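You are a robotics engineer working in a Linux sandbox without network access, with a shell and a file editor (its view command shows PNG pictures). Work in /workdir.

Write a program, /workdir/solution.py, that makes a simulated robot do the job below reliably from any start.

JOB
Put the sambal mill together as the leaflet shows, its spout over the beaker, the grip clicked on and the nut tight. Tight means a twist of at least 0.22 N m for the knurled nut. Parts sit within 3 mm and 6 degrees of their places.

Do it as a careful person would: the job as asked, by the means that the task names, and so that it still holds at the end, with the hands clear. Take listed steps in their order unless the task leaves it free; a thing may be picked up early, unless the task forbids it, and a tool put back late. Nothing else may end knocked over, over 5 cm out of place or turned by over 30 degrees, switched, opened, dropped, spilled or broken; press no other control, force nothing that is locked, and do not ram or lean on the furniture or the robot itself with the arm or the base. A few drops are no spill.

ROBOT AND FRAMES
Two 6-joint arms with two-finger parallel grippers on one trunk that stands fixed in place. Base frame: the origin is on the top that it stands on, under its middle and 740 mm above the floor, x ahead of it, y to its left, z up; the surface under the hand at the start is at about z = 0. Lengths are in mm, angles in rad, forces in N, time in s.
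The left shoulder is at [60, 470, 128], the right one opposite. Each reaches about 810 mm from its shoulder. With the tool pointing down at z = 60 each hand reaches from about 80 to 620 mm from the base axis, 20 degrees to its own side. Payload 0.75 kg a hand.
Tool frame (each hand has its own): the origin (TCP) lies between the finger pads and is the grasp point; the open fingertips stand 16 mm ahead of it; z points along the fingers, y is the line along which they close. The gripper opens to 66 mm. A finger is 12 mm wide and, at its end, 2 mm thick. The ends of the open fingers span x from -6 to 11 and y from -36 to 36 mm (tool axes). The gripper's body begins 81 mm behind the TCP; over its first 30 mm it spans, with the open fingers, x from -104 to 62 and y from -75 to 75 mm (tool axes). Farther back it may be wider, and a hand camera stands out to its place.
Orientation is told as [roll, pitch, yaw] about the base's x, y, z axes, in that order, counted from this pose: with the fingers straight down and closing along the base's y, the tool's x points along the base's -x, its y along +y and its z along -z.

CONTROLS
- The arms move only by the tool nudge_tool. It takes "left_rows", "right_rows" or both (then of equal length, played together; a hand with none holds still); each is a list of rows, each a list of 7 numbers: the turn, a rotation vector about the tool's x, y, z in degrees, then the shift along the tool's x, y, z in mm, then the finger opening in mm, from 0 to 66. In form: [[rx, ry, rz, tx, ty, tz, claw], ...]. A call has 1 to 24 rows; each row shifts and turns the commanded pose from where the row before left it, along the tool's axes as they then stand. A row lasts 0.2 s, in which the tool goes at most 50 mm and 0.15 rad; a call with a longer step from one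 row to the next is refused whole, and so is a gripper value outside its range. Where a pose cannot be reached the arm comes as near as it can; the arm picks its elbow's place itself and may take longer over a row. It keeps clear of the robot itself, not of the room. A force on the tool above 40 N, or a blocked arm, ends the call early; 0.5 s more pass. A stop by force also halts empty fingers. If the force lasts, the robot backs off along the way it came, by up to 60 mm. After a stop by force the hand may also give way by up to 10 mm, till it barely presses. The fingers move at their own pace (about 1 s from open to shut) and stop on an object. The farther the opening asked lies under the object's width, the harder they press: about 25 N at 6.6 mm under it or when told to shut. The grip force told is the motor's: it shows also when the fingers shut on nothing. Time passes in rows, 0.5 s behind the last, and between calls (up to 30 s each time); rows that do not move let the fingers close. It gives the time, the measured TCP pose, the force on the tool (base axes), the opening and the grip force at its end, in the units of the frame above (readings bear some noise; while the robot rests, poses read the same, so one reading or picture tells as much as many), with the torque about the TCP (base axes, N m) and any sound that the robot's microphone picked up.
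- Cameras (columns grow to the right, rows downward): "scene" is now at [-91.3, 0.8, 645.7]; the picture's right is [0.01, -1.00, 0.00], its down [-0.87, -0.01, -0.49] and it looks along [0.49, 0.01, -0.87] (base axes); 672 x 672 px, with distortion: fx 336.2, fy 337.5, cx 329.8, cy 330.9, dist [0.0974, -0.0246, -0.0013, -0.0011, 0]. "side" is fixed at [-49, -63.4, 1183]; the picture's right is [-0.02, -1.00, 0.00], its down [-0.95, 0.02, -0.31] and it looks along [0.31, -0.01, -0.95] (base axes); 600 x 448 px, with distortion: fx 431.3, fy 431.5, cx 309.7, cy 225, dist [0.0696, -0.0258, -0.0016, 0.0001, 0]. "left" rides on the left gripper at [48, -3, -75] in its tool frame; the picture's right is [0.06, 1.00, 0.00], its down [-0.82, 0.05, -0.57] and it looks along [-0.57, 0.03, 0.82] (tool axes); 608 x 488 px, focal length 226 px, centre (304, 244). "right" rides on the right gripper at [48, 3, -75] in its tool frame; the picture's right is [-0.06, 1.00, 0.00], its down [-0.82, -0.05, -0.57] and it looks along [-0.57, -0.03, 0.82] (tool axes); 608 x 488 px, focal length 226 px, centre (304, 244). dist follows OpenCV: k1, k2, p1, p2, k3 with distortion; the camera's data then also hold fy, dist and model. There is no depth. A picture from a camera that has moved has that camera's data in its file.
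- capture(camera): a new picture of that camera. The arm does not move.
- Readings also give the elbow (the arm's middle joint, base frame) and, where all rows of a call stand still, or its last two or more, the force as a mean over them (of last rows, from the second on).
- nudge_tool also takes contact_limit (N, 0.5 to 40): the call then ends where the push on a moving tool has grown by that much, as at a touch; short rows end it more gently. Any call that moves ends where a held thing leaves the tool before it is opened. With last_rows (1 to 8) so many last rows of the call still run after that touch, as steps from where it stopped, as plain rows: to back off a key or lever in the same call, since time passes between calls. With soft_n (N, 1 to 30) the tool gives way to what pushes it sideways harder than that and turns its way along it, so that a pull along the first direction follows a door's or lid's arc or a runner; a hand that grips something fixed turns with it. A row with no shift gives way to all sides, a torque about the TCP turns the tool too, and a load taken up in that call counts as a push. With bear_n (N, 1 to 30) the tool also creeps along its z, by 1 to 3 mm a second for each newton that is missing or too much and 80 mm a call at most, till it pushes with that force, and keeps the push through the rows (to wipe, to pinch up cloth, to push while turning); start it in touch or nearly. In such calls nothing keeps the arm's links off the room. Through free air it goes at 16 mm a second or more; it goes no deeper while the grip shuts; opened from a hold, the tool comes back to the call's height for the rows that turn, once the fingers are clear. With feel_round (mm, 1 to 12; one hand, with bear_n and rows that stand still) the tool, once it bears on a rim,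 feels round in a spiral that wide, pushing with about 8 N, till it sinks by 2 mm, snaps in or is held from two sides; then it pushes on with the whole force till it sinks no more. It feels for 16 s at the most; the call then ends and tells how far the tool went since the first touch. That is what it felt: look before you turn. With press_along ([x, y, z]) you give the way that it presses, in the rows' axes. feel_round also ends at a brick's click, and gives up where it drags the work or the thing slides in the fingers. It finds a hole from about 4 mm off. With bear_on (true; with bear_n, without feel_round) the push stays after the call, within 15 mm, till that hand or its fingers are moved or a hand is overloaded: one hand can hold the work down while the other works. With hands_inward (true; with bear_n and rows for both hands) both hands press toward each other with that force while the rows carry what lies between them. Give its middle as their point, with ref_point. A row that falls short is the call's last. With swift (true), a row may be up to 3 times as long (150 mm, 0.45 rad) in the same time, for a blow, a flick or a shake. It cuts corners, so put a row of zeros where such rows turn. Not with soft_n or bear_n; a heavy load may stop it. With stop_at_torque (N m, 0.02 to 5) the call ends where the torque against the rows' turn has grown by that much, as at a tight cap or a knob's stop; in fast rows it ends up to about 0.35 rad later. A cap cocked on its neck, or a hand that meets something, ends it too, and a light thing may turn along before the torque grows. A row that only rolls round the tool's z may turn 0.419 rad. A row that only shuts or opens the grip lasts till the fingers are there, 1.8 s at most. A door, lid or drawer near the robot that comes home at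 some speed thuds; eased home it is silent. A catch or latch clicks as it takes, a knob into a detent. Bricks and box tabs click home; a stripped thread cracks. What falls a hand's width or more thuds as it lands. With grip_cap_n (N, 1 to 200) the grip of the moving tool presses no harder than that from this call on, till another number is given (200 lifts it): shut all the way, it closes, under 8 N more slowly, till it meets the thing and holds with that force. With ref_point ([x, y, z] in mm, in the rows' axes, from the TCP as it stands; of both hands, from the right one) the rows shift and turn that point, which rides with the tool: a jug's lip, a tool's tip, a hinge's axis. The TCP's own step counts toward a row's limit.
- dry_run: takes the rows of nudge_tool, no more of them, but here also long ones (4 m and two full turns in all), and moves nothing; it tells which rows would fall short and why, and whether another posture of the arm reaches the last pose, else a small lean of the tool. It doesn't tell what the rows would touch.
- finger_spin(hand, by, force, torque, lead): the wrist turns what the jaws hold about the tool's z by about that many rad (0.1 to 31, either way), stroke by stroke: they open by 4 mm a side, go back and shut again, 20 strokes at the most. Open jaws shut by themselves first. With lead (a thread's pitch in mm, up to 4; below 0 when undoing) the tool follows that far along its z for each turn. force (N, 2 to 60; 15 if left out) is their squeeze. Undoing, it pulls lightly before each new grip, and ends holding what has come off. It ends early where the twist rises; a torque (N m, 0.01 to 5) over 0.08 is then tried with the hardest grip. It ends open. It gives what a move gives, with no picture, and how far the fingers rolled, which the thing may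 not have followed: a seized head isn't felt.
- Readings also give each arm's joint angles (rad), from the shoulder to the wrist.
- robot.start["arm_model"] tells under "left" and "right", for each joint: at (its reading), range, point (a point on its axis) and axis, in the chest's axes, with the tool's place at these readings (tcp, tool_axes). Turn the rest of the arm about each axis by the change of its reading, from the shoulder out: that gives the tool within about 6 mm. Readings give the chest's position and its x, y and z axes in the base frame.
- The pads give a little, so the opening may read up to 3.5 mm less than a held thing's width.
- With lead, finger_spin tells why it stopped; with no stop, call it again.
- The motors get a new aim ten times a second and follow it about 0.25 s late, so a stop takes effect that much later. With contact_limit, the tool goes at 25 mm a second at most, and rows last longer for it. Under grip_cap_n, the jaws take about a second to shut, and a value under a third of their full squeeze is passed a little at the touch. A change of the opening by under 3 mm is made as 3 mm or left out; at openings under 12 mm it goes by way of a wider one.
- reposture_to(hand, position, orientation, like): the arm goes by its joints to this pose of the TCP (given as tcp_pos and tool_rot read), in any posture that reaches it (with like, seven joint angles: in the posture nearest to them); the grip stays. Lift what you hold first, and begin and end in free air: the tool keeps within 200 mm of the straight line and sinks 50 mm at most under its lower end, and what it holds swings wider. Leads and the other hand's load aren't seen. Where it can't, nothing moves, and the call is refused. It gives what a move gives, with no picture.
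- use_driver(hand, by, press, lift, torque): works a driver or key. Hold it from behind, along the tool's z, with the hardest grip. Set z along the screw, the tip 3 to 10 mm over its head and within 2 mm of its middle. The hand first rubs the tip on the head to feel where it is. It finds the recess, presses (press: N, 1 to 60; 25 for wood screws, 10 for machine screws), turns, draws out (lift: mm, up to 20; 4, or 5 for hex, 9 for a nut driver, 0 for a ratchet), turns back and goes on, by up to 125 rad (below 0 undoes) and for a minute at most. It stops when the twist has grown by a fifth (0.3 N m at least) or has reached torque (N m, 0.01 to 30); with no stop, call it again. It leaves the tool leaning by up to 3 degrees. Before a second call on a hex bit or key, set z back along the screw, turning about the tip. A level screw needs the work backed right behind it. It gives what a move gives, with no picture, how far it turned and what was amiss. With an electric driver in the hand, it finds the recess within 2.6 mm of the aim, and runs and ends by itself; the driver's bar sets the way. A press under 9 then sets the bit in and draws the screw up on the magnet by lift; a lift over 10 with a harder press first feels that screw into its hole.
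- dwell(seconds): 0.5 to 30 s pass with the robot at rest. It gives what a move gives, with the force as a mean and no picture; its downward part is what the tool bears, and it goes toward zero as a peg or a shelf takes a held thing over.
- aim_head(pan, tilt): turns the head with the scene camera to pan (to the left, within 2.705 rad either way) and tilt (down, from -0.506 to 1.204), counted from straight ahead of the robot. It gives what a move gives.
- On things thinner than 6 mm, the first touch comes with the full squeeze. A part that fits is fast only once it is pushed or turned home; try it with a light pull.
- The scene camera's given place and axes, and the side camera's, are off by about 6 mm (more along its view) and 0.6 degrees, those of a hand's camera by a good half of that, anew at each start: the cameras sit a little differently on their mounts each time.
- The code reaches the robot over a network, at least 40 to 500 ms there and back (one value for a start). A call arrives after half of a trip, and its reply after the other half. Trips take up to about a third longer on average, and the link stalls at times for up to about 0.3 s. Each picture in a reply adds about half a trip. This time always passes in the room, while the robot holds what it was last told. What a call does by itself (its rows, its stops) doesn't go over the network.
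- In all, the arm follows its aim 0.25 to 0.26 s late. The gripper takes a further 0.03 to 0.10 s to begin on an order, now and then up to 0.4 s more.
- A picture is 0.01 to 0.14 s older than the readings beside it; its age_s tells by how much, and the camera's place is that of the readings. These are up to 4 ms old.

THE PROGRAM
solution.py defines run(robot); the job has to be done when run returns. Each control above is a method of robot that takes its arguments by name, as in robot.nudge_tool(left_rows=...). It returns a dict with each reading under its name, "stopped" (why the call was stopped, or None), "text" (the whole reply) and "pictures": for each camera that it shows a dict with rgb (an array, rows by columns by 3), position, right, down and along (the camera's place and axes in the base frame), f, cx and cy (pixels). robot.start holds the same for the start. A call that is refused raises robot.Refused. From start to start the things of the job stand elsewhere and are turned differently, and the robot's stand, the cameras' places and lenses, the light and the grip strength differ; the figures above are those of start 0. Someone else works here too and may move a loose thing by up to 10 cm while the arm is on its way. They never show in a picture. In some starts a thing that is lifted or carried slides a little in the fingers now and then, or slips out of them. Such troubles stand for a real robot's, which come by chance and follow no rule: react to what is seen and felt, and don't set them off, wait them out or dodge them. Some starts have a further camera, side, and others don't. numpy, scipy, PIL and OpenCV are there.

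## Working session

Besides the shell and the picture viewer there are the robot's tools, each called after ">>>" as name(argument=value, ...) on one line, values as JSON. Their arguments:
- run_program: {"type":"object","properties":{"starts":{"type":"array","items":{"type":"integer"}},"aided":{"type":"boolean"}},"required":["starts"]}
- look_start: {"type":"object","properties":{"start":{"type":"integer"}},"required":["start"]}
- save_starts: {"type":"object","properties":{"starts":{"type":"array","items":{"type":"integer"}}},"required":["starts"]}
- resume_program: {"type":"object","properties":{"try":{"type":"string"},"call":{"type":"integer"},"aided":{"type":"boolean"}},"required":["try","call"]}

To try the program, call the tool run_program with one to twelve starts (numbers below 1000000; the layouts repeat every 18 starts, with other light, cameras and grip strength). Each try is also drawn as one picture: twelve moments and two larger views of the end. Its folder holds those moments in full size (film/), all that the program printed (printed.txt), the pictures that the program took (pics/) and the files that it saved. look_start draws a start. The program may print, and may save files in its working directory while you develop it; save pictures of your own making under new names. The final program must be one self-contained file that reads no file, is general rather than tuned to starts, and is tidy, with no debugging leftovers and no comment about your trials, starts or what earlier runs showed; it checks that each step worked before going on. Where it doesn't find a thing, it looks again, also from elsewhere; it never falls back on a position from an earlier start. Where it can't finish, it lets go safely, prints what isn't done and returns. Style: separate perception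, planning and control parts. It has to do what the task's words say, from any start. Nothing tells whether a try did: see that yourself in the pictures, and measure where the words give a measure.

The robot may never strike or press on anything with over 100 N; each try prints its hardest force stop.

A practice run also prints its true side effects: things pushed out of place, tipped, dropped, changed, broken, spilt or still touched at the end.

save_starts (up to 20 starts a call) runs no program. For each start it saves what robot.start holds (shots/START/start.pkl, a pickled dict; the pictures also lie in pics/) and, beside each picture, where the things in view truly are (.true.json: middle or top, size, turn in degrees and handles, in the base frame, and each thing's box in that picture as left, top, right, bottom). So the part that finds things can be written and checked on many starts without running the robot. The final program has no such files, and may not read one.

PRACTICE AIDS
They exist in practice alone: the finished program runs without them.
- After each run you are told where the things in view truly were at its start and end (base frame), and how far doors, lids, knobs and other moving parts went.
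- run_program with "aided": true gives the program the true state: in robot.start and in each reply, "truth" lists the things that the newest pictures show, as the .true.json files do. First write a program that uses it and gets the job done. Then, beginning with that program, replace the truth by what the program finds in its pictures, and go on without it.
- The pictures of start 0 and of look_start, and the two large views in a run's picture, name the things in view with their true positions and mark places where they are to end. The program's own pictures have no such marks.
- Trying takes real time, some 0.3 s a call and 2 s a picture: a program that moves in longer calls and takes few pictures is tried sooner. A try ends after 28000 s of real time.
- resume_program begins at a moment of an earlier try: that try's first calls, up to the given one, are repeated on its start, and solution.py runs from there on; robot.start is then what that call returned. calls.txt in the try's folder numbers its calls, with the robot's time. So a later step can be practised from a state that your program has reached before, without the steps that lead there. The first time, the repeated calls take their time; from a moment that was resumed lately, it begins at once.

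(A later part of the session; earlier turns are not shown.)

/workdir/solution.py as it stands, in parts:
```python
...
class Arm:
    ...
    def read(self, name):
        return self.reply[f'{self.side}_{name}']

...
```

```bash
cd /workdir; cmp solution.py dev/clean_057.py && echo same; wc -l solution.py; ls runs | tail -15; ls runs/057_start135
```

```text
same
2477 solution.py
054_start123
055_start117
056_start117
057_start124
057_start125
057_start126
057_start127
057_start128
057_start129
057_start130
057_start131
057_start132
057_start133
057_start134
057_start135
calls.txt
film
film.png
pics
printed.txt
solution.py
```

View /workdir/runs/057_start135/film.png

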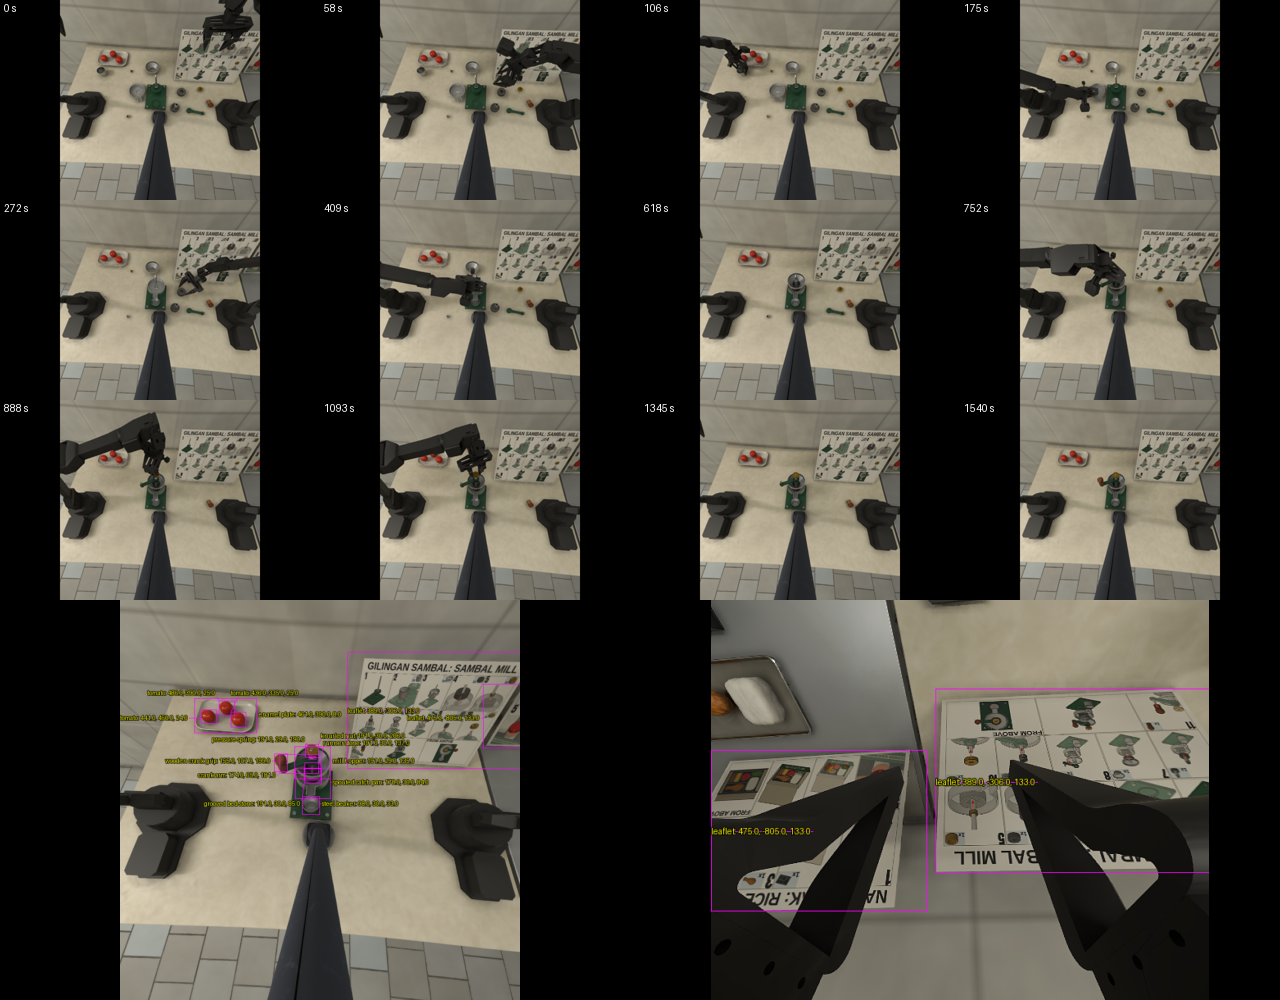

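View /workdir/runs/057_start130/film.png

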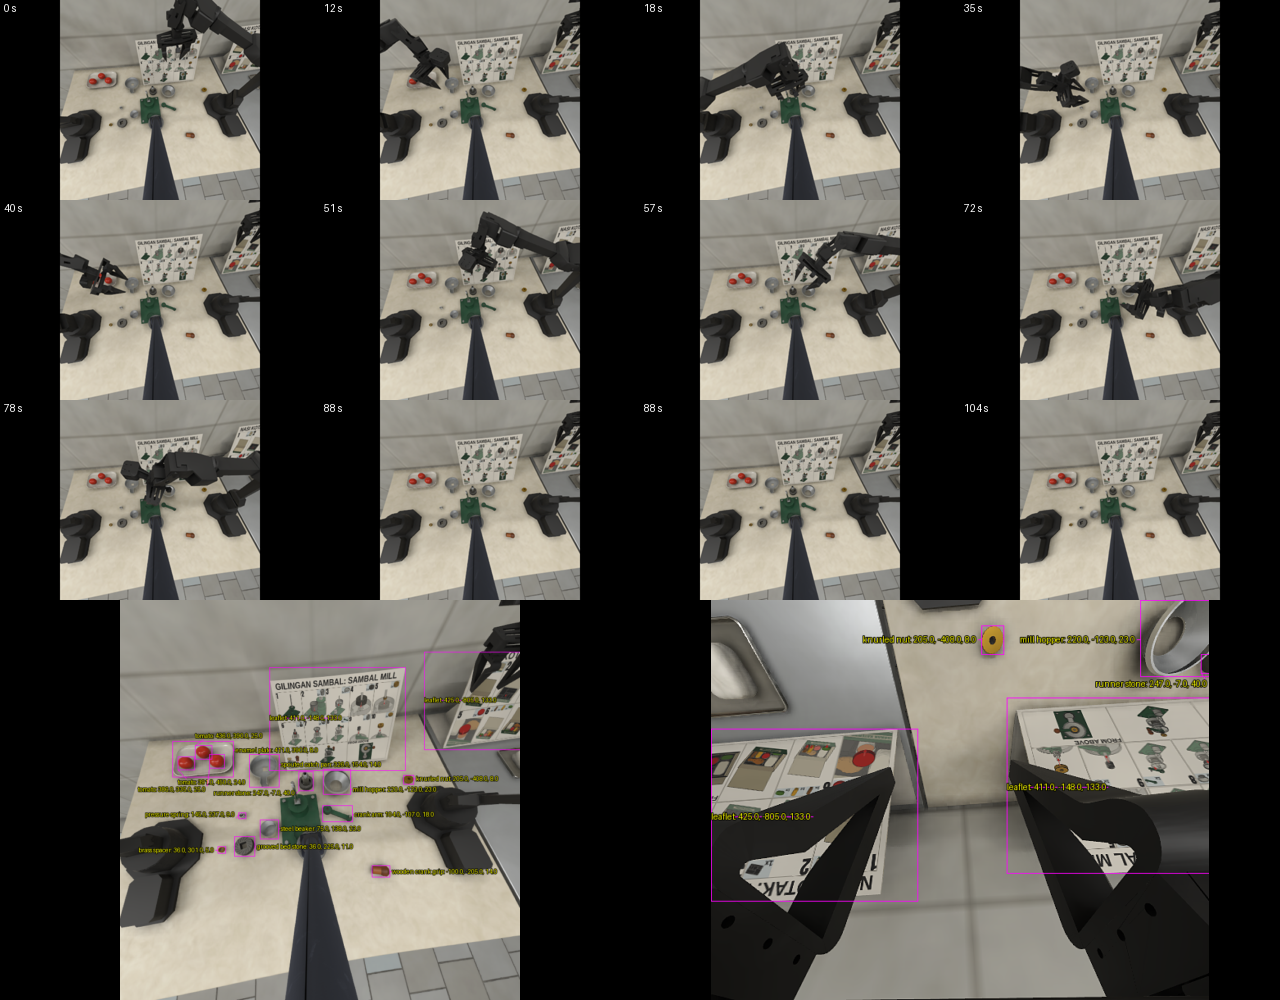

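```bash
cd /workdir; for n in 124 125 126 127 128 129 130 131 132 133 134 135; do echo "== $n"; tail -n 14 runs/057_start$n/printed.txt | cut -c1-220; done
```

```text
== 124
Setback: the pan is not where it was.
The nut has twice withstood a twist of 0.34 N m.
The mill is put together.
== 125
The nut has twice withstood a twist of 0.43 N m.
The mill is put together.
== 126
Setback: the crank has slipped out of the fingers.
The nut has twice withstood a twist of 0.34 N m.
The mill is put together.
== 127
Setback: the runner is not where it was.
The nut has twice withstood a twist of 0.38 N m.
The mill is put together.
== 128
Setback: the crank has slipped out of the fingers.
The nut has twice withstood a twist of 0.52 N m.
The mill is put together.
== 129
Setback: the hopper has slipped out of the fingers.
The nut has twice withstood a twist of 0.36 N m.
The mill is put together.
== 130
Stopped: the beaker's place is taken up by the robot's own body. Not done: fit the beaker, fit the pan, fit the stone, fit the spacer, fit the runner, fit the hopper, fit the crank, fit the spring, fit the nut, tighten t
== 131
Setback: the crank does not go on.
The nut has twice withstood a twist of 0.39 N m.
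The mill is put together.
== 132
Setback: the beaker is not where it was.
The nut has twice withstood a twist of 0.40 N m.
The mill is put together.
== 133
The nut has twice withstood a twist of 0.54 N m.
The mill is put together.
== 134
Setback: the grip is not where it was.
Setback: the crank has turned too far in the fingers.
The nut has twice withstood a twist of 0.38 N m.
The mill is put together.
== 135
The nut has twice withstood a twist of 0.49 N m.
The mill is put together.
```

```bash
cd /workdir; python -c "import ast,sys; ast.parse(open('solution.py').read()); print('parses')"; grep -n -E "open\(|truth|pickle|np\.load|imread|imwrite|\.save\(|start [0-9]|layout|trial|debug|TODO" solution.py | head; echo ---; sed -n 1,60p solution.py; echo ...; grep -n -E "^# |^class |^def run" solution.py | head -80
```

```text
parses
---
"""Assembles the sambal mill with two arms, guided by the head camera and the hand cameras.

The file has four parts: geometry (frames and the shapes of the things), perception, planning and control.
Lengths are in mm; angles are in degrees unless a name says otherwise.
"""
import re
from contextlib import suppress
from copy import copy
from functools import lru_cache, partial
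from itertools import islice, product
from typing import NamedTuple

import cv2
import numpy as np
from scipy import ndimage
from scipy.optimize import least_squares, linear_sum_assignment
from scipy.spatial import ConvexHull, cKDTree
from scipy.spatial.transform import Rotation

UP = np.array([0.0, 0.0, 1.0])


class Trouble(Exception):
    """A step did not work out."""


class Hopeless(Exception):
    """A step can't be taken, however often it is tried."""


# ======================================================================================================
# Geometry
# ======================================================================================================

def turn(axis, degrees):
    """Rotation matrix about a named axis or a vector."""
    if isinstance(axis, str):
        axis = np.eye(3)['xyz'.index(axis)]
    return Rotation.from_rotvec(unit(axis) * np.radians(degrees)).as_matrix()


def rotvec(matrix):
    return np.degrees(Rotation.from_matrix(matrix).as_rotvec())


def from_rotvec(degrees):
    return Rotation.from_rotvec(np.radians(degrees)).as_matrix()


def unit(vector):
    vector = np.asarray(vector, float)
    return vector / (np.linalg.norm(vector, axis=-1, keepdims=True) + 1e-12)


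def frame(position=(0, 0, 0), axes=np.eye(3)):
    pose = np.eye(4)
    pose[:3, :3], pose[:3, 3] = axes, position
    return pose


...
23:class Trouble(Exception):
27:class Hopeless(Exception):
31:# ======================================================================================================
32:# Geometry
33:# ======================================================================================================
114:class Outline:
144:class Edges(NamedTuple):
158:class Shape:
273:class Group:
293:# The shapes of the things. Each stands on z = 0 with its axis at the origin. The base's x runs from the beaker's
294:# ring to the spindle, the pan's spout points along its -x and the crank's arm along its +x.
349:def runner_shape():
422:class Fall(NamedTuple):
467:# ======================================================================================================
468:# Perception: pictures and the fitting of shapes to their edges
469:# ======================================================================================================
471:class View:
533:class Trace:
587:class Fit:
667:# ======================================================================================================
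668:# Perception: finding the things on the table
669:# ======================================================================================================
674:# Of each part: its colour, the radius and height of its bulk, and the turn by which it looks a little different.
773:class Search:
851:# ======================================================================================================
852:# Perception: the hands' cameras
853:# ======================================================================================================
855:# Corners of the +y finger when shut: front and back of the tip, and a point up each of those two edges.
895:class Calibration:
955:# ======================================================================================================
956:# Perception: what is where
957:# ======================================================================================================
959:class World:
1128:# ======================================================================================================
1129:# Planning: the arms' kinematics
1130:# ======================================================================================================
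1181:# ======================================================================================================
1182:# Planning: keeping clear of things
1183:# ======================================================================================================
1185:# Boxes (x0, x1, y0, y1, z0, z1) round the gripper's rail, motor, wrist and what is mounted on it.
1190:# The robot keeps its hands out of this room round the mast and round the foot of each arm.
1201:class Bulk:
1231:class Obstacles:
1302:# ======================================================================================================
1303:# Planning: how to hold and move each part
1304:# ======================================================================================================
1306:class Grasp(NamedTuple):
1320:class Hold(NamedTuple):
1337:# Grasps without leans only serve to move a part on the table.
1386:class Move(NamedTuple):
1395:class Access:
1587:class Stroke(NamedTuple):
1630:# ======================================================================================================
1631:# Control: one arm
1632:# ======================================================================================================
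1638:class Load(NamedTuple):
1652:class Arm:
1863:# ======================================================================================================
1864:# Control: the job
1865:# ======================================================================================================
1867:class Seat(NamedTuple):
1898:class Job:
2467:def run(robot):
```

>>> run_program(starts=[136,137,138,139,140,141,142,143,144,145,146,147])

```text
start 136: the program ran to its end; ended at 1366 s after 908 calls; force stops 0; side effects: none; picture: runs/058_start136/film.png
truly, at the start (base frame, mm): steel beaker middle [342.0, 240.0, 23.0], turned -105.0 degrees; spouted catch pan middle [247.0, 416.0, 14.0], turned -126.0 degrees; grooved bed stone middle [394.0, 417.0, 11.0], turned -162.0 degrees; brass spacer middle [432.0, 207.0, 5.0], turned 32.0 degrees; runner stone middle [394.0, -318.0, 40.0], turned 102.0 degrees; mill hopper middle [543.0, 132.0, 23.0], turned 37.0 degrees; crank arm middle [167.0, -44.0, 18.0], turned -36.0 degrees; pressure spring middle [265.0, 190.0, 9.0], turned -19.0 degrees; knurled nut middle [298.0, -232.0, 8.0], turned -104.0 degrees; wooden crank grip middle [429.0, -95.0, 14.0], turned 55.0 degrees; leaflet middle [597.0, -227.0, 133.0], turned -99.0 degrees
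truly, at the end (base frame, mm): steel beaker middle [300.0, 81.0, 33.0], turned -175.0 degrees; spouted catch pan middle [379.0, 80.0, 84.0], turned -91.0 degrees; grooved bed stone middle [391.0, 80.0, 85.0], turned 180.0 degrees; brass spacer middle [391.0, 80.0, 92.0], turned 2.0 degrees; runner stone middle [391.0, 80.0, 137.0], turned 152.0 degrees; mill hopper middle [390.0, 80.0, 135.0], turned 22.0 degrees; crank arm middle [357.0, 99.0, 181.0], turned 150.0 degrees; pressure spring middle [391.0, 79.0, 190.0], turned -26.0 degrees; knurled nut middle [391.0, 80.0, 206.0], turned -69.0 degrees; wooden crank grip middle [317.0, 121.0, 199.0], turned -150.0 degrees
Setback: the beaker is not where it was.
The nut has twice withstood a twist of 0.42 N m.
The mill is put together.

start 137: the program ran to its end; ended at 1546 s after 904 calls; force stops 0; side effects: none; picture: runs/058_start137/film.png
truly, at the start (base frame, mm): steel beaker middle [351.0, 320.0, 23.0], turned 72.0 degrees; spouted catch pan middle [341.0, 161.0, 14.0], turned 180.0 degrees; grooved bed stone middle [183.0, 244.0, 11.0], turned 26.0 degrees; brass spacer middle [447.0, 262.0, 5.0], turned 19.0 degrees; runner stone middle [387.0, -183.0, 40.0], turned -20.0 degrees; mill hopper middle [481.0, 1.0, 23.0], turned -85.0 degrees; crank arm middle [313.0, -417.0, 18.0], turned 38.0 degrees; pressure spring middle [457.0, 93.0, 9.0], turned 62.0 degrees; knurled nut middle [170.0, -184.0, 8.0], turned 92.0 degrees; wooden crank grip middle [276.0, -141.0, 14.0], turned -22.0 degrees; leaflet middle [661.0, -281.0, 133.0], turned -91.0 degrees
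truly, at the end (base frame, mm): steel beaker middle [299.0, -20.0, 33.0], turned -5.0 degrees; spouted catch pan middle [378.0, -20.0, 84.0], turned -88.0 degrees; grooved bed stone middle [391.0, -20.0, 85.0], turned 91.0 degrees; runner stone middle [391.0, -20.0, 137.0], turned -34.0 degrees; mill hopper middle [391.0, -20.0, 135.0], turned -81.0 degrees; crank arm middle [356.0, -37.0, 181.0], turned -155.0 degrees; pressure spring middle [392.0, -20.0, 190.0], turned 58.0 degrees; knurled nut middle [391.0, -20.0, 206.0], turned 95.0 degrees; wooden crank grip middle [314.0, -57.0, 199.0], turned -73.0 degrees
The nut has twice withstood a twist of 0.40 N m.
The mill is put together.

start 138: the program ran to its end; ended at 1584 s after 900 calls; force stops 0; side effects: none; picture: runs/058_start138/film.png
truly, at the start (base frame, mm): steel beaker middle [44.0, 127.0, 23.0], turned 116.0 degrees; spouted catch pan middle [295.0, 233.0, 14.0], turned 75.0 degrees; grooved bed stone middle [166.0, 284.0, 11.0], turned -87.0 degrees; brass spacer middle [72.0, 276.0, 5.0], turned 107.0 degrees; runner stone middle [333.0, -97.0, 40.0], turned -174.0 degrees; mill hopper middle [40.0, -221.0, 23.0], turned 170.0 degrees; crank arm middle [185.0, -113.0, 18.0], turned -63.0 degrees; pressure spring middle [304.0, 348.0, 9.0], turned -15.0 degrees; knurled nut middle [259.0, -242.0, 8.0], turned -63.0 degrees; wooden crank grip middle [312.0, -394.0, 14.0], turned -159.0 degrees; leaflet middle [518.0, -216.0, 133.0], turned -90.0 degrees; tomato middle [486.0, 335.0, 25.0], turned -10.0 degrees
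truly, at the end (base frame, mm): steel beaker middle [148.0, 29.0, 33.0], turned 118.0 degrees; spouted catch pan middle [228.0, 30.0, 84.0], turned -88.0 degrees; grooved bed stone middle [241.0, 30.0, 85.0], turned 1.0 degrees; brass spacer middle [241.0, 30.0, 92.0], turned -138.0 degrees; runner stone middle [241.0, 30.0, 137.0], turned 153.0 degrees; mill hopper middle [242.0, 31.0, 135.0], turned -150.0 degrees; crank arm middle [243.0, -9.0, 181.0], turned -88.0 degrees; pressure spring middle [241.0, 31.0, 190.0], turned -11.0 degrees; knurled nut middle [241.0, 30.0, 206.0], turned -156.0 degrees; wooden crank grip middle [244.0, -55.0, 199.0], turned -115.0 degrees; tomato middle [491.0, 450.0, 24.0], turned -90.0 degrees; tomato middle [486.0, 335.0, 25.0], turned -10.0 degrees; tomato middle [536.0, 390.0, 25.0], turned -50.0 degrees; enamel plate middle [511.0, 390.0, 8.0], turned -90.0 degrees; leaflet middle [518.0, -216.0, 133.0], turned -90.0 degrees
The nut has twice withstood a twist of 0.44 N m.
The mill is put together.

start 139: the program ran to its end; ended at 1423 s after 883 calls; force stops 0; side effects: none; picture: runs/058_start139/film.png
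truly, at the start (base frame, mm): steel beaker middle [263.0, 370.0, 23.0], turned 49.0 degrees; spouted catch pan middle [376.0, 153.0, 14.0], turned -25.0 degrees; grooved bed stone middle [198.0, 222.0, 11.0], turned 103.0 degrees; brass spacer middle [505.0, 228.0, 5.0], turned 74.0 degrees; runner stone middle [388.0, -400.0, 40.0], turned 112.0 degrees; mill hopper middle [434.0, -187.0, 23.0], turned 8.0 degrees; crank arm middle [201.0, -177.0, 18.0], turned -173.0 degrees; pressure spring middle [85.0, 25.0, 9.0], turned 46.0 degrees; knurled nut middle [421.0, -302.0, 8.0], turned 118.0 degrees; wooden crank grip middle [295.0, -390.0, 14.0], turned 91.0 degrees; leaflet middle [625.0, -270.0, 133.0], turned -90.0 degrees; tomato middle [591.0, 400.0, 24.0], turned -90.0 degrees
truly, at the end (base frame, mm): steel beaker middle [250.0, -21.0, 33.0], turned -50.0 degrees; spouted catch pan middle [328.0, -19.0, 84.0], turned -90.0 degrees; grooved bed stone middle [341.0, -20.0, 85.0], turned -178.0 degrees; brass spacer middle [341.0, -20.0, 92.0], turned 34.0 degrees; runner stone middle [341.0, -20.0, 137.0], turned -155.0 degrees; mill hopper middle [340.0, -20.0, 135.0], turned 7.0 degrees; crank arm middle [305.0, -36.0, 181.0], turned -156.0 degrees; pressure spring middle [342.0, -20.0, 190.0], turned -54.0 degrees; knurled nut middle [341.0, -20.0, 206.0], turned 69.0 degrees; wooden crank grip middle [264.0, -55.0, 199.0], turned -164.0 degrees; tomato middle [591.0, 400.0, 24.0], turned -90.0 degrees
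Setback: the beaker is not where it was.
The nut has twice withstood a twist of 0.41 N m.
The mill is put together.

start 140: the program ran to its end; ended at 1580 s after 1034 calls; force stops 0; side effects: none; picture: runs/058_start140/film.png
truly, at the start (base frame, mm): steel beaker middle [181.0, 379.0, 23.0], turned 124.0 degrees; spouted catch pan middle [363.0, 485.0, 14.0], turned 101.0 degrees; grooved bed stone middle [326.0, 364.0, 11.0], turned 95.0 degrees; brass spacer middle [141.0, 122.0, 5.0], turned 143.0 degrees; runner stone middle [111.0, -84.0, 40.0], turned -19.0 degrees; mill hopper middle [336.0, -231.0, 23.0], turned 132.0 degrees; crank arm middle [170.0, -199.0, 18.0], turned -169.0 degrees; pressure spring middle [257.0, 422.0, 9.0], turned -4.0 degrees; knurled nut middle [338.0, -41.0, 8.0], turned -20.0 degrees; wooden crank grip middle [140.0, 45.0, 14.0], turned 76.0 degrees; tomato middle [536.0, 385.0, 25.0], turned -10.0 degrees; enamel plate middle [561.0, 440.0, 8.0], turned -90.0 degrees; tomato middle [586.0, 440.0, 25.0], turned -50.0 degrees; tomato middle [541.0, 500.0, 24.0], turned -90.0 degrees; paper rice parcel middle [366.0, -795.0, 24.0], turned -90.0 degrees
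truly, at the end (base frame, mm): steel beaker middle [199.0, 79.0, 33.0], turned 35.0 degrees; spouted catch pan middle [279.0, 80.0, 84.0], turned -89.0 degrees; grooved bed stone middle [291.0, 80.0, 85.0], turned 0.0 degrees; brass spacer middle [291.0, 80.0, 92.0], turned 134.0 degrees; runner stone middle [291.0, 80.0, 137.0], turned 51.0 degrees; mill hopper middle [292.0, 79.0, 135.0], turned -167.0 degrees; crank arm middle [252.0, 86.0, 181.0], turned 170.0 degrees; pressure spring middle [292.0, 79.0, 190.0], turned 25.0 degrees; knurled nut middle [291.0, 80.0, 206.0], turned -90.0 degrees; wooden crank grip middle [208.0, 94.0, 199.0], turned 161.0 degrees; tomato middle [541.0, 500.0, 24.0], turned -90.0 degrees; tomato middle [536.0, 385.0, 25.0], turned -10.0 degrees; enamel plate middle [561.0, 440.0, 8.0], turned -90.0 degrees; tomato middle [586.0, 440.0, 25.0], turned -50.0 degrees; paper rice parcel middle [366.0, -795.0, 24.0], turned -90.0 degrees
Setback: the crank has turned too far in the fingers.
The nut has twice withstood a twist of 0.36 N m.
The mill is put together.

start 141: the program ran to its end; ended at 1343 s after 860 calls; force stops 0; side effects: none; picture: runs/058_start141/film.png
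truly, at the start (base frame, mm): steel beaker middle [213.0, 297.0, 23.0], turned 93.0 degrees; spouted catch pan middle [376.0, 305.0, 14.0], turned 79.0 degrees; grooved bed stone middle [368.0, 439.0, 11.0], turned 34.0 degrees; brass spacer middle [151.0, 217.0, 5.0], turned -87.0 degrees; runner stone middle [49.0, 119.0, 40.0], turned 174.0 degrees; mill hopper middle [283.0, -72.0, 23.0], turned 34.0 degrees; crank arm middle [67.0, -182.0, 18.0], turned -147.0 degrees; pressure spring middle [127.0, 355.0, 9.0], turned 104.0 degrees; knurled nut middle [394.0, 93.0, 8.0], turned 57.0 degrees; wooden crank grip middle [343.0, -186.0, 14.0], turned -146.0 degrees; tomato middle [536.0, 385.0, 25.0], turned -10.0 degrees; tomato middle [541.0, 500.0, 24.0], turned -90.0 degrees; enamel plate middle [561.0, 440.0, 8.0], turned -90.0 degrees; tomato middle [586.0, 440.0, 25.0], turned -50.0 degrees; leaflet middle [536.0, -195.0, 133.0], turned -96.0 degrees; paper rice parcel middle [366.0, -795.0, 24.0], turned -90.0 degrees
truly, at the end (base frame, mm): steel beaker middle [199.0, 80.0, 33.0], turned 78.0 degrees; spouted catch pan middle [278.0, 80.0, 84.0], turned -89.0 degrees; grooved bed stone middle [291.0, 80.0, 85.0], turned 1.0 degrees; brass spacer middle [291.0, 80.0, 92.0], turned -33.0 degrees; runner stone middle [291.0, 80.0, 137.0], turned -28.0 degrees; mill hopper middle [291.0, 80.0, 135.0], turned 50.0 degrees; crank arm middle [289.0, 119.0, 181.0], turned 92.0 degrees; pressure spring middle [290.0, 79.0, 190.0], turned -141.0 degrees; knurled nut middle [291.0, 80.0, 206.0], turned 59.0 degrees; wooden crank grip middle [288.0, 165.0, 199.0], turned -150.0 degrees; tomato middle [541.0, 500.0, 24.0], turned -90.0 degrees; tomato middle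 [536.0, 385.0, 25.0], turned -10.0 degrees; enamel plate middle [561.0, 440.0, 8.0], turned -90.0 degrees; tomato middle [586.0, 440.0, 25.0], turned -50.0 degrees; paper rice parcel middle [366.0, -795.0, 24.0], turned -90.0 degrees; leaflet middle [536.0, -195.0, 133.0], turned -96.0 degrees
The nut has twice withstood a twist of 0.36 N m.
The mill is put together.

start 142: the program ran to its end; ended at 1604 s after 856 calls; force stops 0; side effects: none; picture: runs/058_start142/film.png
truly, at the start (base frame, mm): steel beaker middle [313.0, 346.0, 23.0], turned 110.0 degrees; spouted catch pan middle [331.0, 191.0, 14.0], turned -3.0 degrees; grooved bed stone middle [193.0, 171.0, 11.0], turned -168.0 degrees; brass spacer middle [134.0, 317.0, 5.0], turned 114.0 degrees; runner stone middle [338.0, -15.0, 40.0], turned 70.0 degrees; mill hopper middle [123.0, -148.0, 23.0], turned -22.0 degrees; crank arm middle [104.0, -285.0, 18.0], turned 131.0 degrees; pressure spring middle [8.0, 255.0, 9.0], turned 173.0 degrees; knurled nut middle [216.0, -291.0, 8.0], turned -64.0 degrees; wooden crank grip middle [358.0, -191.0, 14.0], turned 6.0 degrees; leaflet middle [513.0, -188.0, 133.0], turned -86.0 degrees; tomato middle [486.0, 335.0, 25.0], turned -10.0 degrees
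truly, at the end (base frame, mm): steel beaker middle [149.0, 31.0, 33.0], turned 6.0 degrees; spouted catch pan middle [229.0, 31.0, 84.0], turned -90.0 degrees; grooved bed stone middle [241.0, 30.0, 85.0], turned -180.0 degrees; brass spacer middle [241.0, 30.0, 92.0], turned 15.0 degrees; runner stone middle [241.0, 30.0, 137.0], turned 32.0 degrees; mill hopper middle [241.0, 30.0, 135.0], turned -75.0 degrees; crank arm middle [207.0, 10.0, 181.0], turned -150.0 degrees; pressure spring middle [242.0, 30.0, 190.0], turned 152.0 degrees; knurled nut middle [241.0, 30.0, 206.0], turned 167.0 degrees; wooden crank grip middle [168.0, -13.0, 199.0], turned -58.0 degrees; tomato middle [491.0, 450.0, 24.0], turned -90.0 degrees; tomato middle [486.0, 335.0, 25.0], turned -10.0 degrees; tomato middle [536.0, 390.0, 25.0], turned -50.0 degrees; enamel plate middle [511.0, 390.0, 8.0], turned -90.0 degrees; leaflet middle [513.0, -188.0, 133.0], turned -86.0 degrees
The nut has twice withstood a twist of 0.33 N m.
The mill is put together.

start 143: the program ran to its end; ended at 1543 s after 1032 calls; force stops 0; side effects: none; picture: runs/058_start143/film.png
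truly, at the start (base frame, mm): steel beaker middle [250.0, 200.0, 23.0], turned 152.0 degrees; spouted catch pan middle [399.0, 185.0, 14.0], turned 81.0 degrees; grooved bed stone middle [115.0, 243.0, 11.0], turned -127.0 degrees; brass spacer middle [330.0, 336.0, 5.0], turned -161.0 degrees; runner stone middle [142.0, -167.0, 40.0], turned 40.0 degrees; mill hopper middle [538.0, 20.0, 23.0], turned 23.0 degrees; crank arm middle [150.0, -341.0, 18.0], turned 119.0 degrees; pressure spring middle [277.0, 88.0, 9.0], turned 61.0 degrees; knurled nut middle [367.0, -174.0, 8.0], turned 61.0 degrees; wooden crank grip middle [450.0, -233.0, 14.0], turned 69.0 degrees; leaflet middle [616.0, -287.0, 133.0], turned -97.0 degrees
truly, at the end (base frame, mm): steel beaker middle [299.0, -19.0, 33.0], turned 106.0 degrees; spouted catch pan middle [379.0, -19.0, 84.0], turned -92.0 degrees; grooved bed stone middle [391.0, -19.0, 85.0], turned -180.0 degrees; brass spacer middle [391.0, -20.0, 92.0], turned -131.0 degrees; runner stone middle [391.0, -20.0, 137.0], turned -25.0 degrees; mill hopper middle [390.0, -21.0, 135.0], turned 17.0 degrees; crank arm middle [387.0, 19.0, 181.0], turned 95.0 degrees; pressure spring middle [390.0, -21.0, 190.0], turned 69.0 degrees; knurled nut middle [391.0, -20.0, 206.0], turned 21.0 degrees; wooden crank grip middle [384.0, 64.0, 199.0], turned -146.0 degrees; leaflet middle [616.0, -287.0, 133.0], turned -97.0 degrees
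Setback: the nut is not where it was.
The nut has twice withstood a twist of 0.45 N m.
The mill is put together.

start 144: the program ran to its end; ended at 1522 s after 978 calls; force stops 0; side effects: none; picture: runs/058_start144/film.png
truly, at the start (base frame, mm): steel beaker middle [452.0, 362.0, 23.0], turned 81.0 degrees; spouted catch pan middle [360.0, 222.0, 14.0], turned 98.0 degrees; grooved bed stone middle [136.0, 192.0, 11.0], turned 44.0 degrees; brass spacer middle [237.0, 312.0, 5.0], turned 137.0 degrees; runner stone middle [242.0, -116.0, 40.0], turned -6.0 degrees; mill hopper middle [394.0, -116.0, 23.0], turned 91.0 degrees; crank arm middle [367.0, -318.0, 18.0], turned -66.0 degrees; pressure spring middle [522.0, 126.0, 9.0], turned -74.0 degrees; knurled nut middle [182.0, -227.0, 8.0], turned -113.0 degrees; wooden crank grip middle [456.0, 21.0, 14.0], turned 23.0 degrees; leaflet middle [625.0, -262.0, 133.0], turned -91.0 degrees
truly, at the end (base frame, mm): steel beaker middle [250.0, 30.0, 33.0], turned 21.0 degrees; spouted catch pan middle [329.0, 30.0, 84.0], turned -89.0 degrees; grooved bed stone middle [341.0, 30.0, 85.0], turned 89.0 degrees; brass spacer middle [341.0, 30.0, 92.0], turned 176.0 degrees; runner stone middle [341.0, 30.0, 137.0], turned 11.0 degrees; mill hopper middle [341.0, 31.0, 135.0], turned 119.0 degrees; crank arm middle [380.0, 37.0, 181.0], turned 10.0 degrees; pressure spring middle [340.0, 31.0, 190.0], turned -95.0 degrees; knurled nut middle [341.0, 30.0, 206.0], turned -91.0 degrees; wooden crank grip middle [425.0, 45.0, 199.0], turned -72.0 degrees; tomato middle [591.0, 450.0, 24.0], turned -90.0 degrees; tomato middle [586.0, 335.0, 25.0], turned -10.0 degrees
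The nut has twice withstood a twist of 0.38 N m.
The mill is put together.

start 145: the program ran to its end; ended at 1677 s after 941 calls; force stops 0; side effects: none; picture: runs/058_start145/film.png
truly, at the start (base frame, mm): steel beaker middle [305.0, 412.0, 23.0], turned 167.0 degrees; spouted catch pan middle [415.0, 110.0, 14.0], turned 44.0 degrees; grooved bed stone middle [108.0, 255.0, 11.0], turned -142.0 degrees; brass spacer middle [255.0, 196.0, 5.0], turned -107.0 degrees; runner stone middle [240.0, -268.0, 40.0], turned -62.0 degrees; mill hopper middle [374.0, -276.0, 23.0], turned -96.0 degrees; crank arm middle [258.0, -380.0, 18.0], turned -122.0 degrees; pressure spring middle [276.0, -141.0, 9.0], turned -43.0 degrees; knurled nut middle [423.0, -21.0, 8.0], turned 50.0 degrees; wooden crank grip middle [350.0, -142.0, 14.0], turned -76.0 degrees; leaflet middle [577.0, -266.0, 133.0], turned -90.0 degrees; tomato middle [536.0, 285.0, 25.0], turned -10.0 degrees
truly, at the end (base frame, mm): steel beaker middle [199.0, -20.0, 33.0], turned 48.0 degrees; spouted catch pan middle [279.0, -20.0, 84.0], turned -88.0 degrees; grooved bed stone middle [291.0, -20.0, 85.0], turned 89.0 degrees; brass spacer middle [291.0, -20.0, 92.0], turned -169.0 degrees; runner stone middle [291.0, -20.0, 137.0], turned 33.0 degrees; mill hopper middle [292.0, -20.0, 135.0], turned -38.0 degrees; crank arm middle [289.0, 19.0, 181.0], turned 92.0 degrees; pressure spring middle [290.0, -21.0, 190.0], turned -50.0 degrees; knurled nut middle [291.0, -20.0, 206.0], turned 10.0 degrees; wooden crank grip middle [288.0, 65.0, 199.0], turned -150.0 degrees; tomato middle [541.0, 400.0, 24.0], turned -90.0 degrees; tomato middle [536.0,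 285.0, 25.0], turned -10.0 degrees; leaflet middle [577.0, -266.0, 133.0], turned -90.0 degrees; enamel plate middle [561.0, 340.0, 8.0], turned -90.0 degrees; tomato middle [586.0, 340.0, 25.0], turned -50.0 degrees
The nut has twice withstood a twist of 0.35 N m.
The mill is put together.

start 146: the program ran to its end; ended at 1451 s after 919 calls; force stops 0; side effects: none; picture: runs/058_start146/film.png
truly, at the start (base frame, mm): steel beaker middle [267.0, 117.0, 23.0], turned 132.0 degrees; spouted catch pan middle [324.0, 273.0, 14.0], turned -83.0 degrees; grooved bed stone middle [402.0, -26.0, 11.0], turned 4.0 degrees; brass spacer middle [446.0, 51.0, 5.0], turned -89.0 degrees; runner stone middle [279.0, -333.0, 40.0], turned 122.0 degrees; mill hopper middle [360.0, -187.0, 23.0], turned -64.0 degrees; crank arm middle [63.0, -309.0, 18.0], turned 33.0 degrees; pressure spring middle [76.0, 253.0, 9.0], turned 52.0 degrees; knurled nut middle [64.0, -83.0, 8.0], turned -87.0 degrees; wooden crank grip middle [187.0, -304.0, 14.0], turned 156.0 degrees; tomato middle [541.0, 400.0, 24.0], turned -90.0 degrees; leaflet middle [564.0, -247.0, 133.0], turned -88.0 degrees; tomato middle [536.0, 285.0, 25.0], turned -10.0 degrees; enamel plate middle [561.0, 340.0, 8.0], turned -90.0 degrees; tomato middle [586.0, 340.0, 25.0], turned -50.0 degrees
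truly, at the end (base frame, mm): steel beaker middle [199.0, -21.0, 33.0], turned 101.0 degrees; spouted catch pan middle [278.0, -19.0, 84.0], turned -92.0 degrees; grooved bed stone middle [291.0, -20.0, 85.0], turned 1.0 degrees; brass spacer middle [291.0, -20.0, 92.0], turned -92.0 degrees; runner stone middle [291.0, -19.0, 137.0], turned -160.0 degrees; mill hopper middle [290.0, -19.0, 135.0], turned -25.0 degrees; crank arm middle [328.0, -7.0, 181.0], turned 19.0 degrees; pressure spring middle [290.0, -19.0, 190.0], turned 135.0 degrees; knurled nut middle [291.0, -20.0, 206.0], turned 157.0 degrees; wooden crank grip middle [371.0, 8.0, 199.0], turned -162.0 degrees; tomato middle [541.0, 400.0, 24.0], turned -90.0 degrees; leaflet middle [564.0, -247.0, 133.0], turned -88.0 degrees; tomato middle [536.0, 285.0, 25.0], turned -10.0 degrees; enamel plate middle [561.0, 340.0, 8.0], turned -90.0 degrees; tomato middle [586.0, 340.0, 25.0], turned -50.0 degrees
The nut has twice withstood a twist of 0.36 N m.
The mill is put together.

start 147: the program ran to its end; ended at 1727 s after 941 calls; force stops 0; side effects: none; picture: runs/058_start147/film.png
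truly, at the start (base frame, mm): steel beaker middle [301.0, 360.0, 23.0], turned 48.0 degrees; spouted catch pan middle [536.0, 218.0, 14.0], turned 89.0 degrees; grooved bed stone middle [213.0, 186.0, 11.0], turned -82.0 degrees; brass spacer middle [392.0, 317.0, 5.0], turned 153.0 degrees; runner stone middle [479.0, 80.0, 40.0], turned -8.0 degrees; mill hopper middle [454.0, -117.0, 23.0], turned 7.0 degrees; crank arm middle [262.0, -317.0, 18.0], turned 17.0 degrees; pressure spring middle [186.0, 304.0, 9.0], turned -41.0 degrees; knurled nut middle [234.0, -209.0, 8.0], turned 40.0 degrees; wooden crank grip middle [163.0, 39.0, 14.0], turned 76.0 degrees
truly, at the end (base frame, mm): steel beaker middle [299.0, 81.0, 33.0], turned -11.0 degrees; spouted catch pan middle [378.0, 80.0, 84.0], turned -90.0 degrees; grooved bed stone middle [391.0, 80.0, 85.0], turned -91.0 degrees; brass spacer middle [391.0, 80.0, 92.0], turned 126.0 degrees; runner stone middle [391.0, 80.0, 137.0], turned 32.0 degrees; mill hopper middle [391.0, 79.0, 135.0], turned -24.0 degrees; crank arm middle [358.0, 60.0, 181.0], turned -149.0 degrees; pressure spring middle [392.0, 80.0, 190.0], turned 42.0 degrees; knurled nut middle [391.0, 80.0, 206.0], turned -15.0 degrees; wooden crank grip middle [318.0, 36.0, 199.0], turned -72.0 degrees
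The nut has twice withstood a twist of 0.36 N m.
The mill is put together.
```

View /workdir/runs/058_start137/film.png

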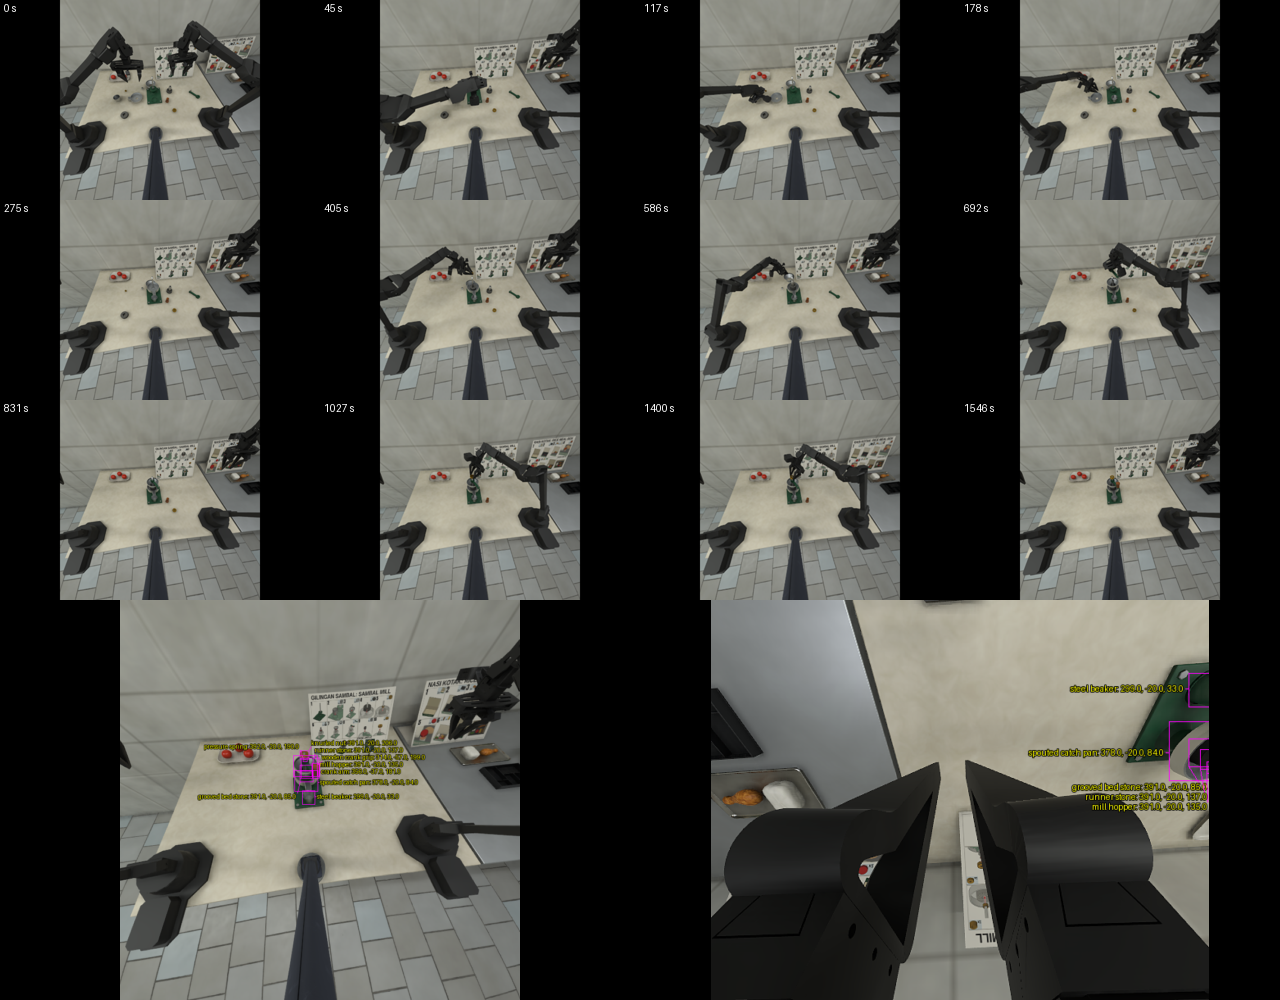

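```bash
cd /workdir; cmp solution.py runs/058_start147/solution.py && echo "solution.py is the file that was tried"
```

```text
solution.py is the file that was tried
```

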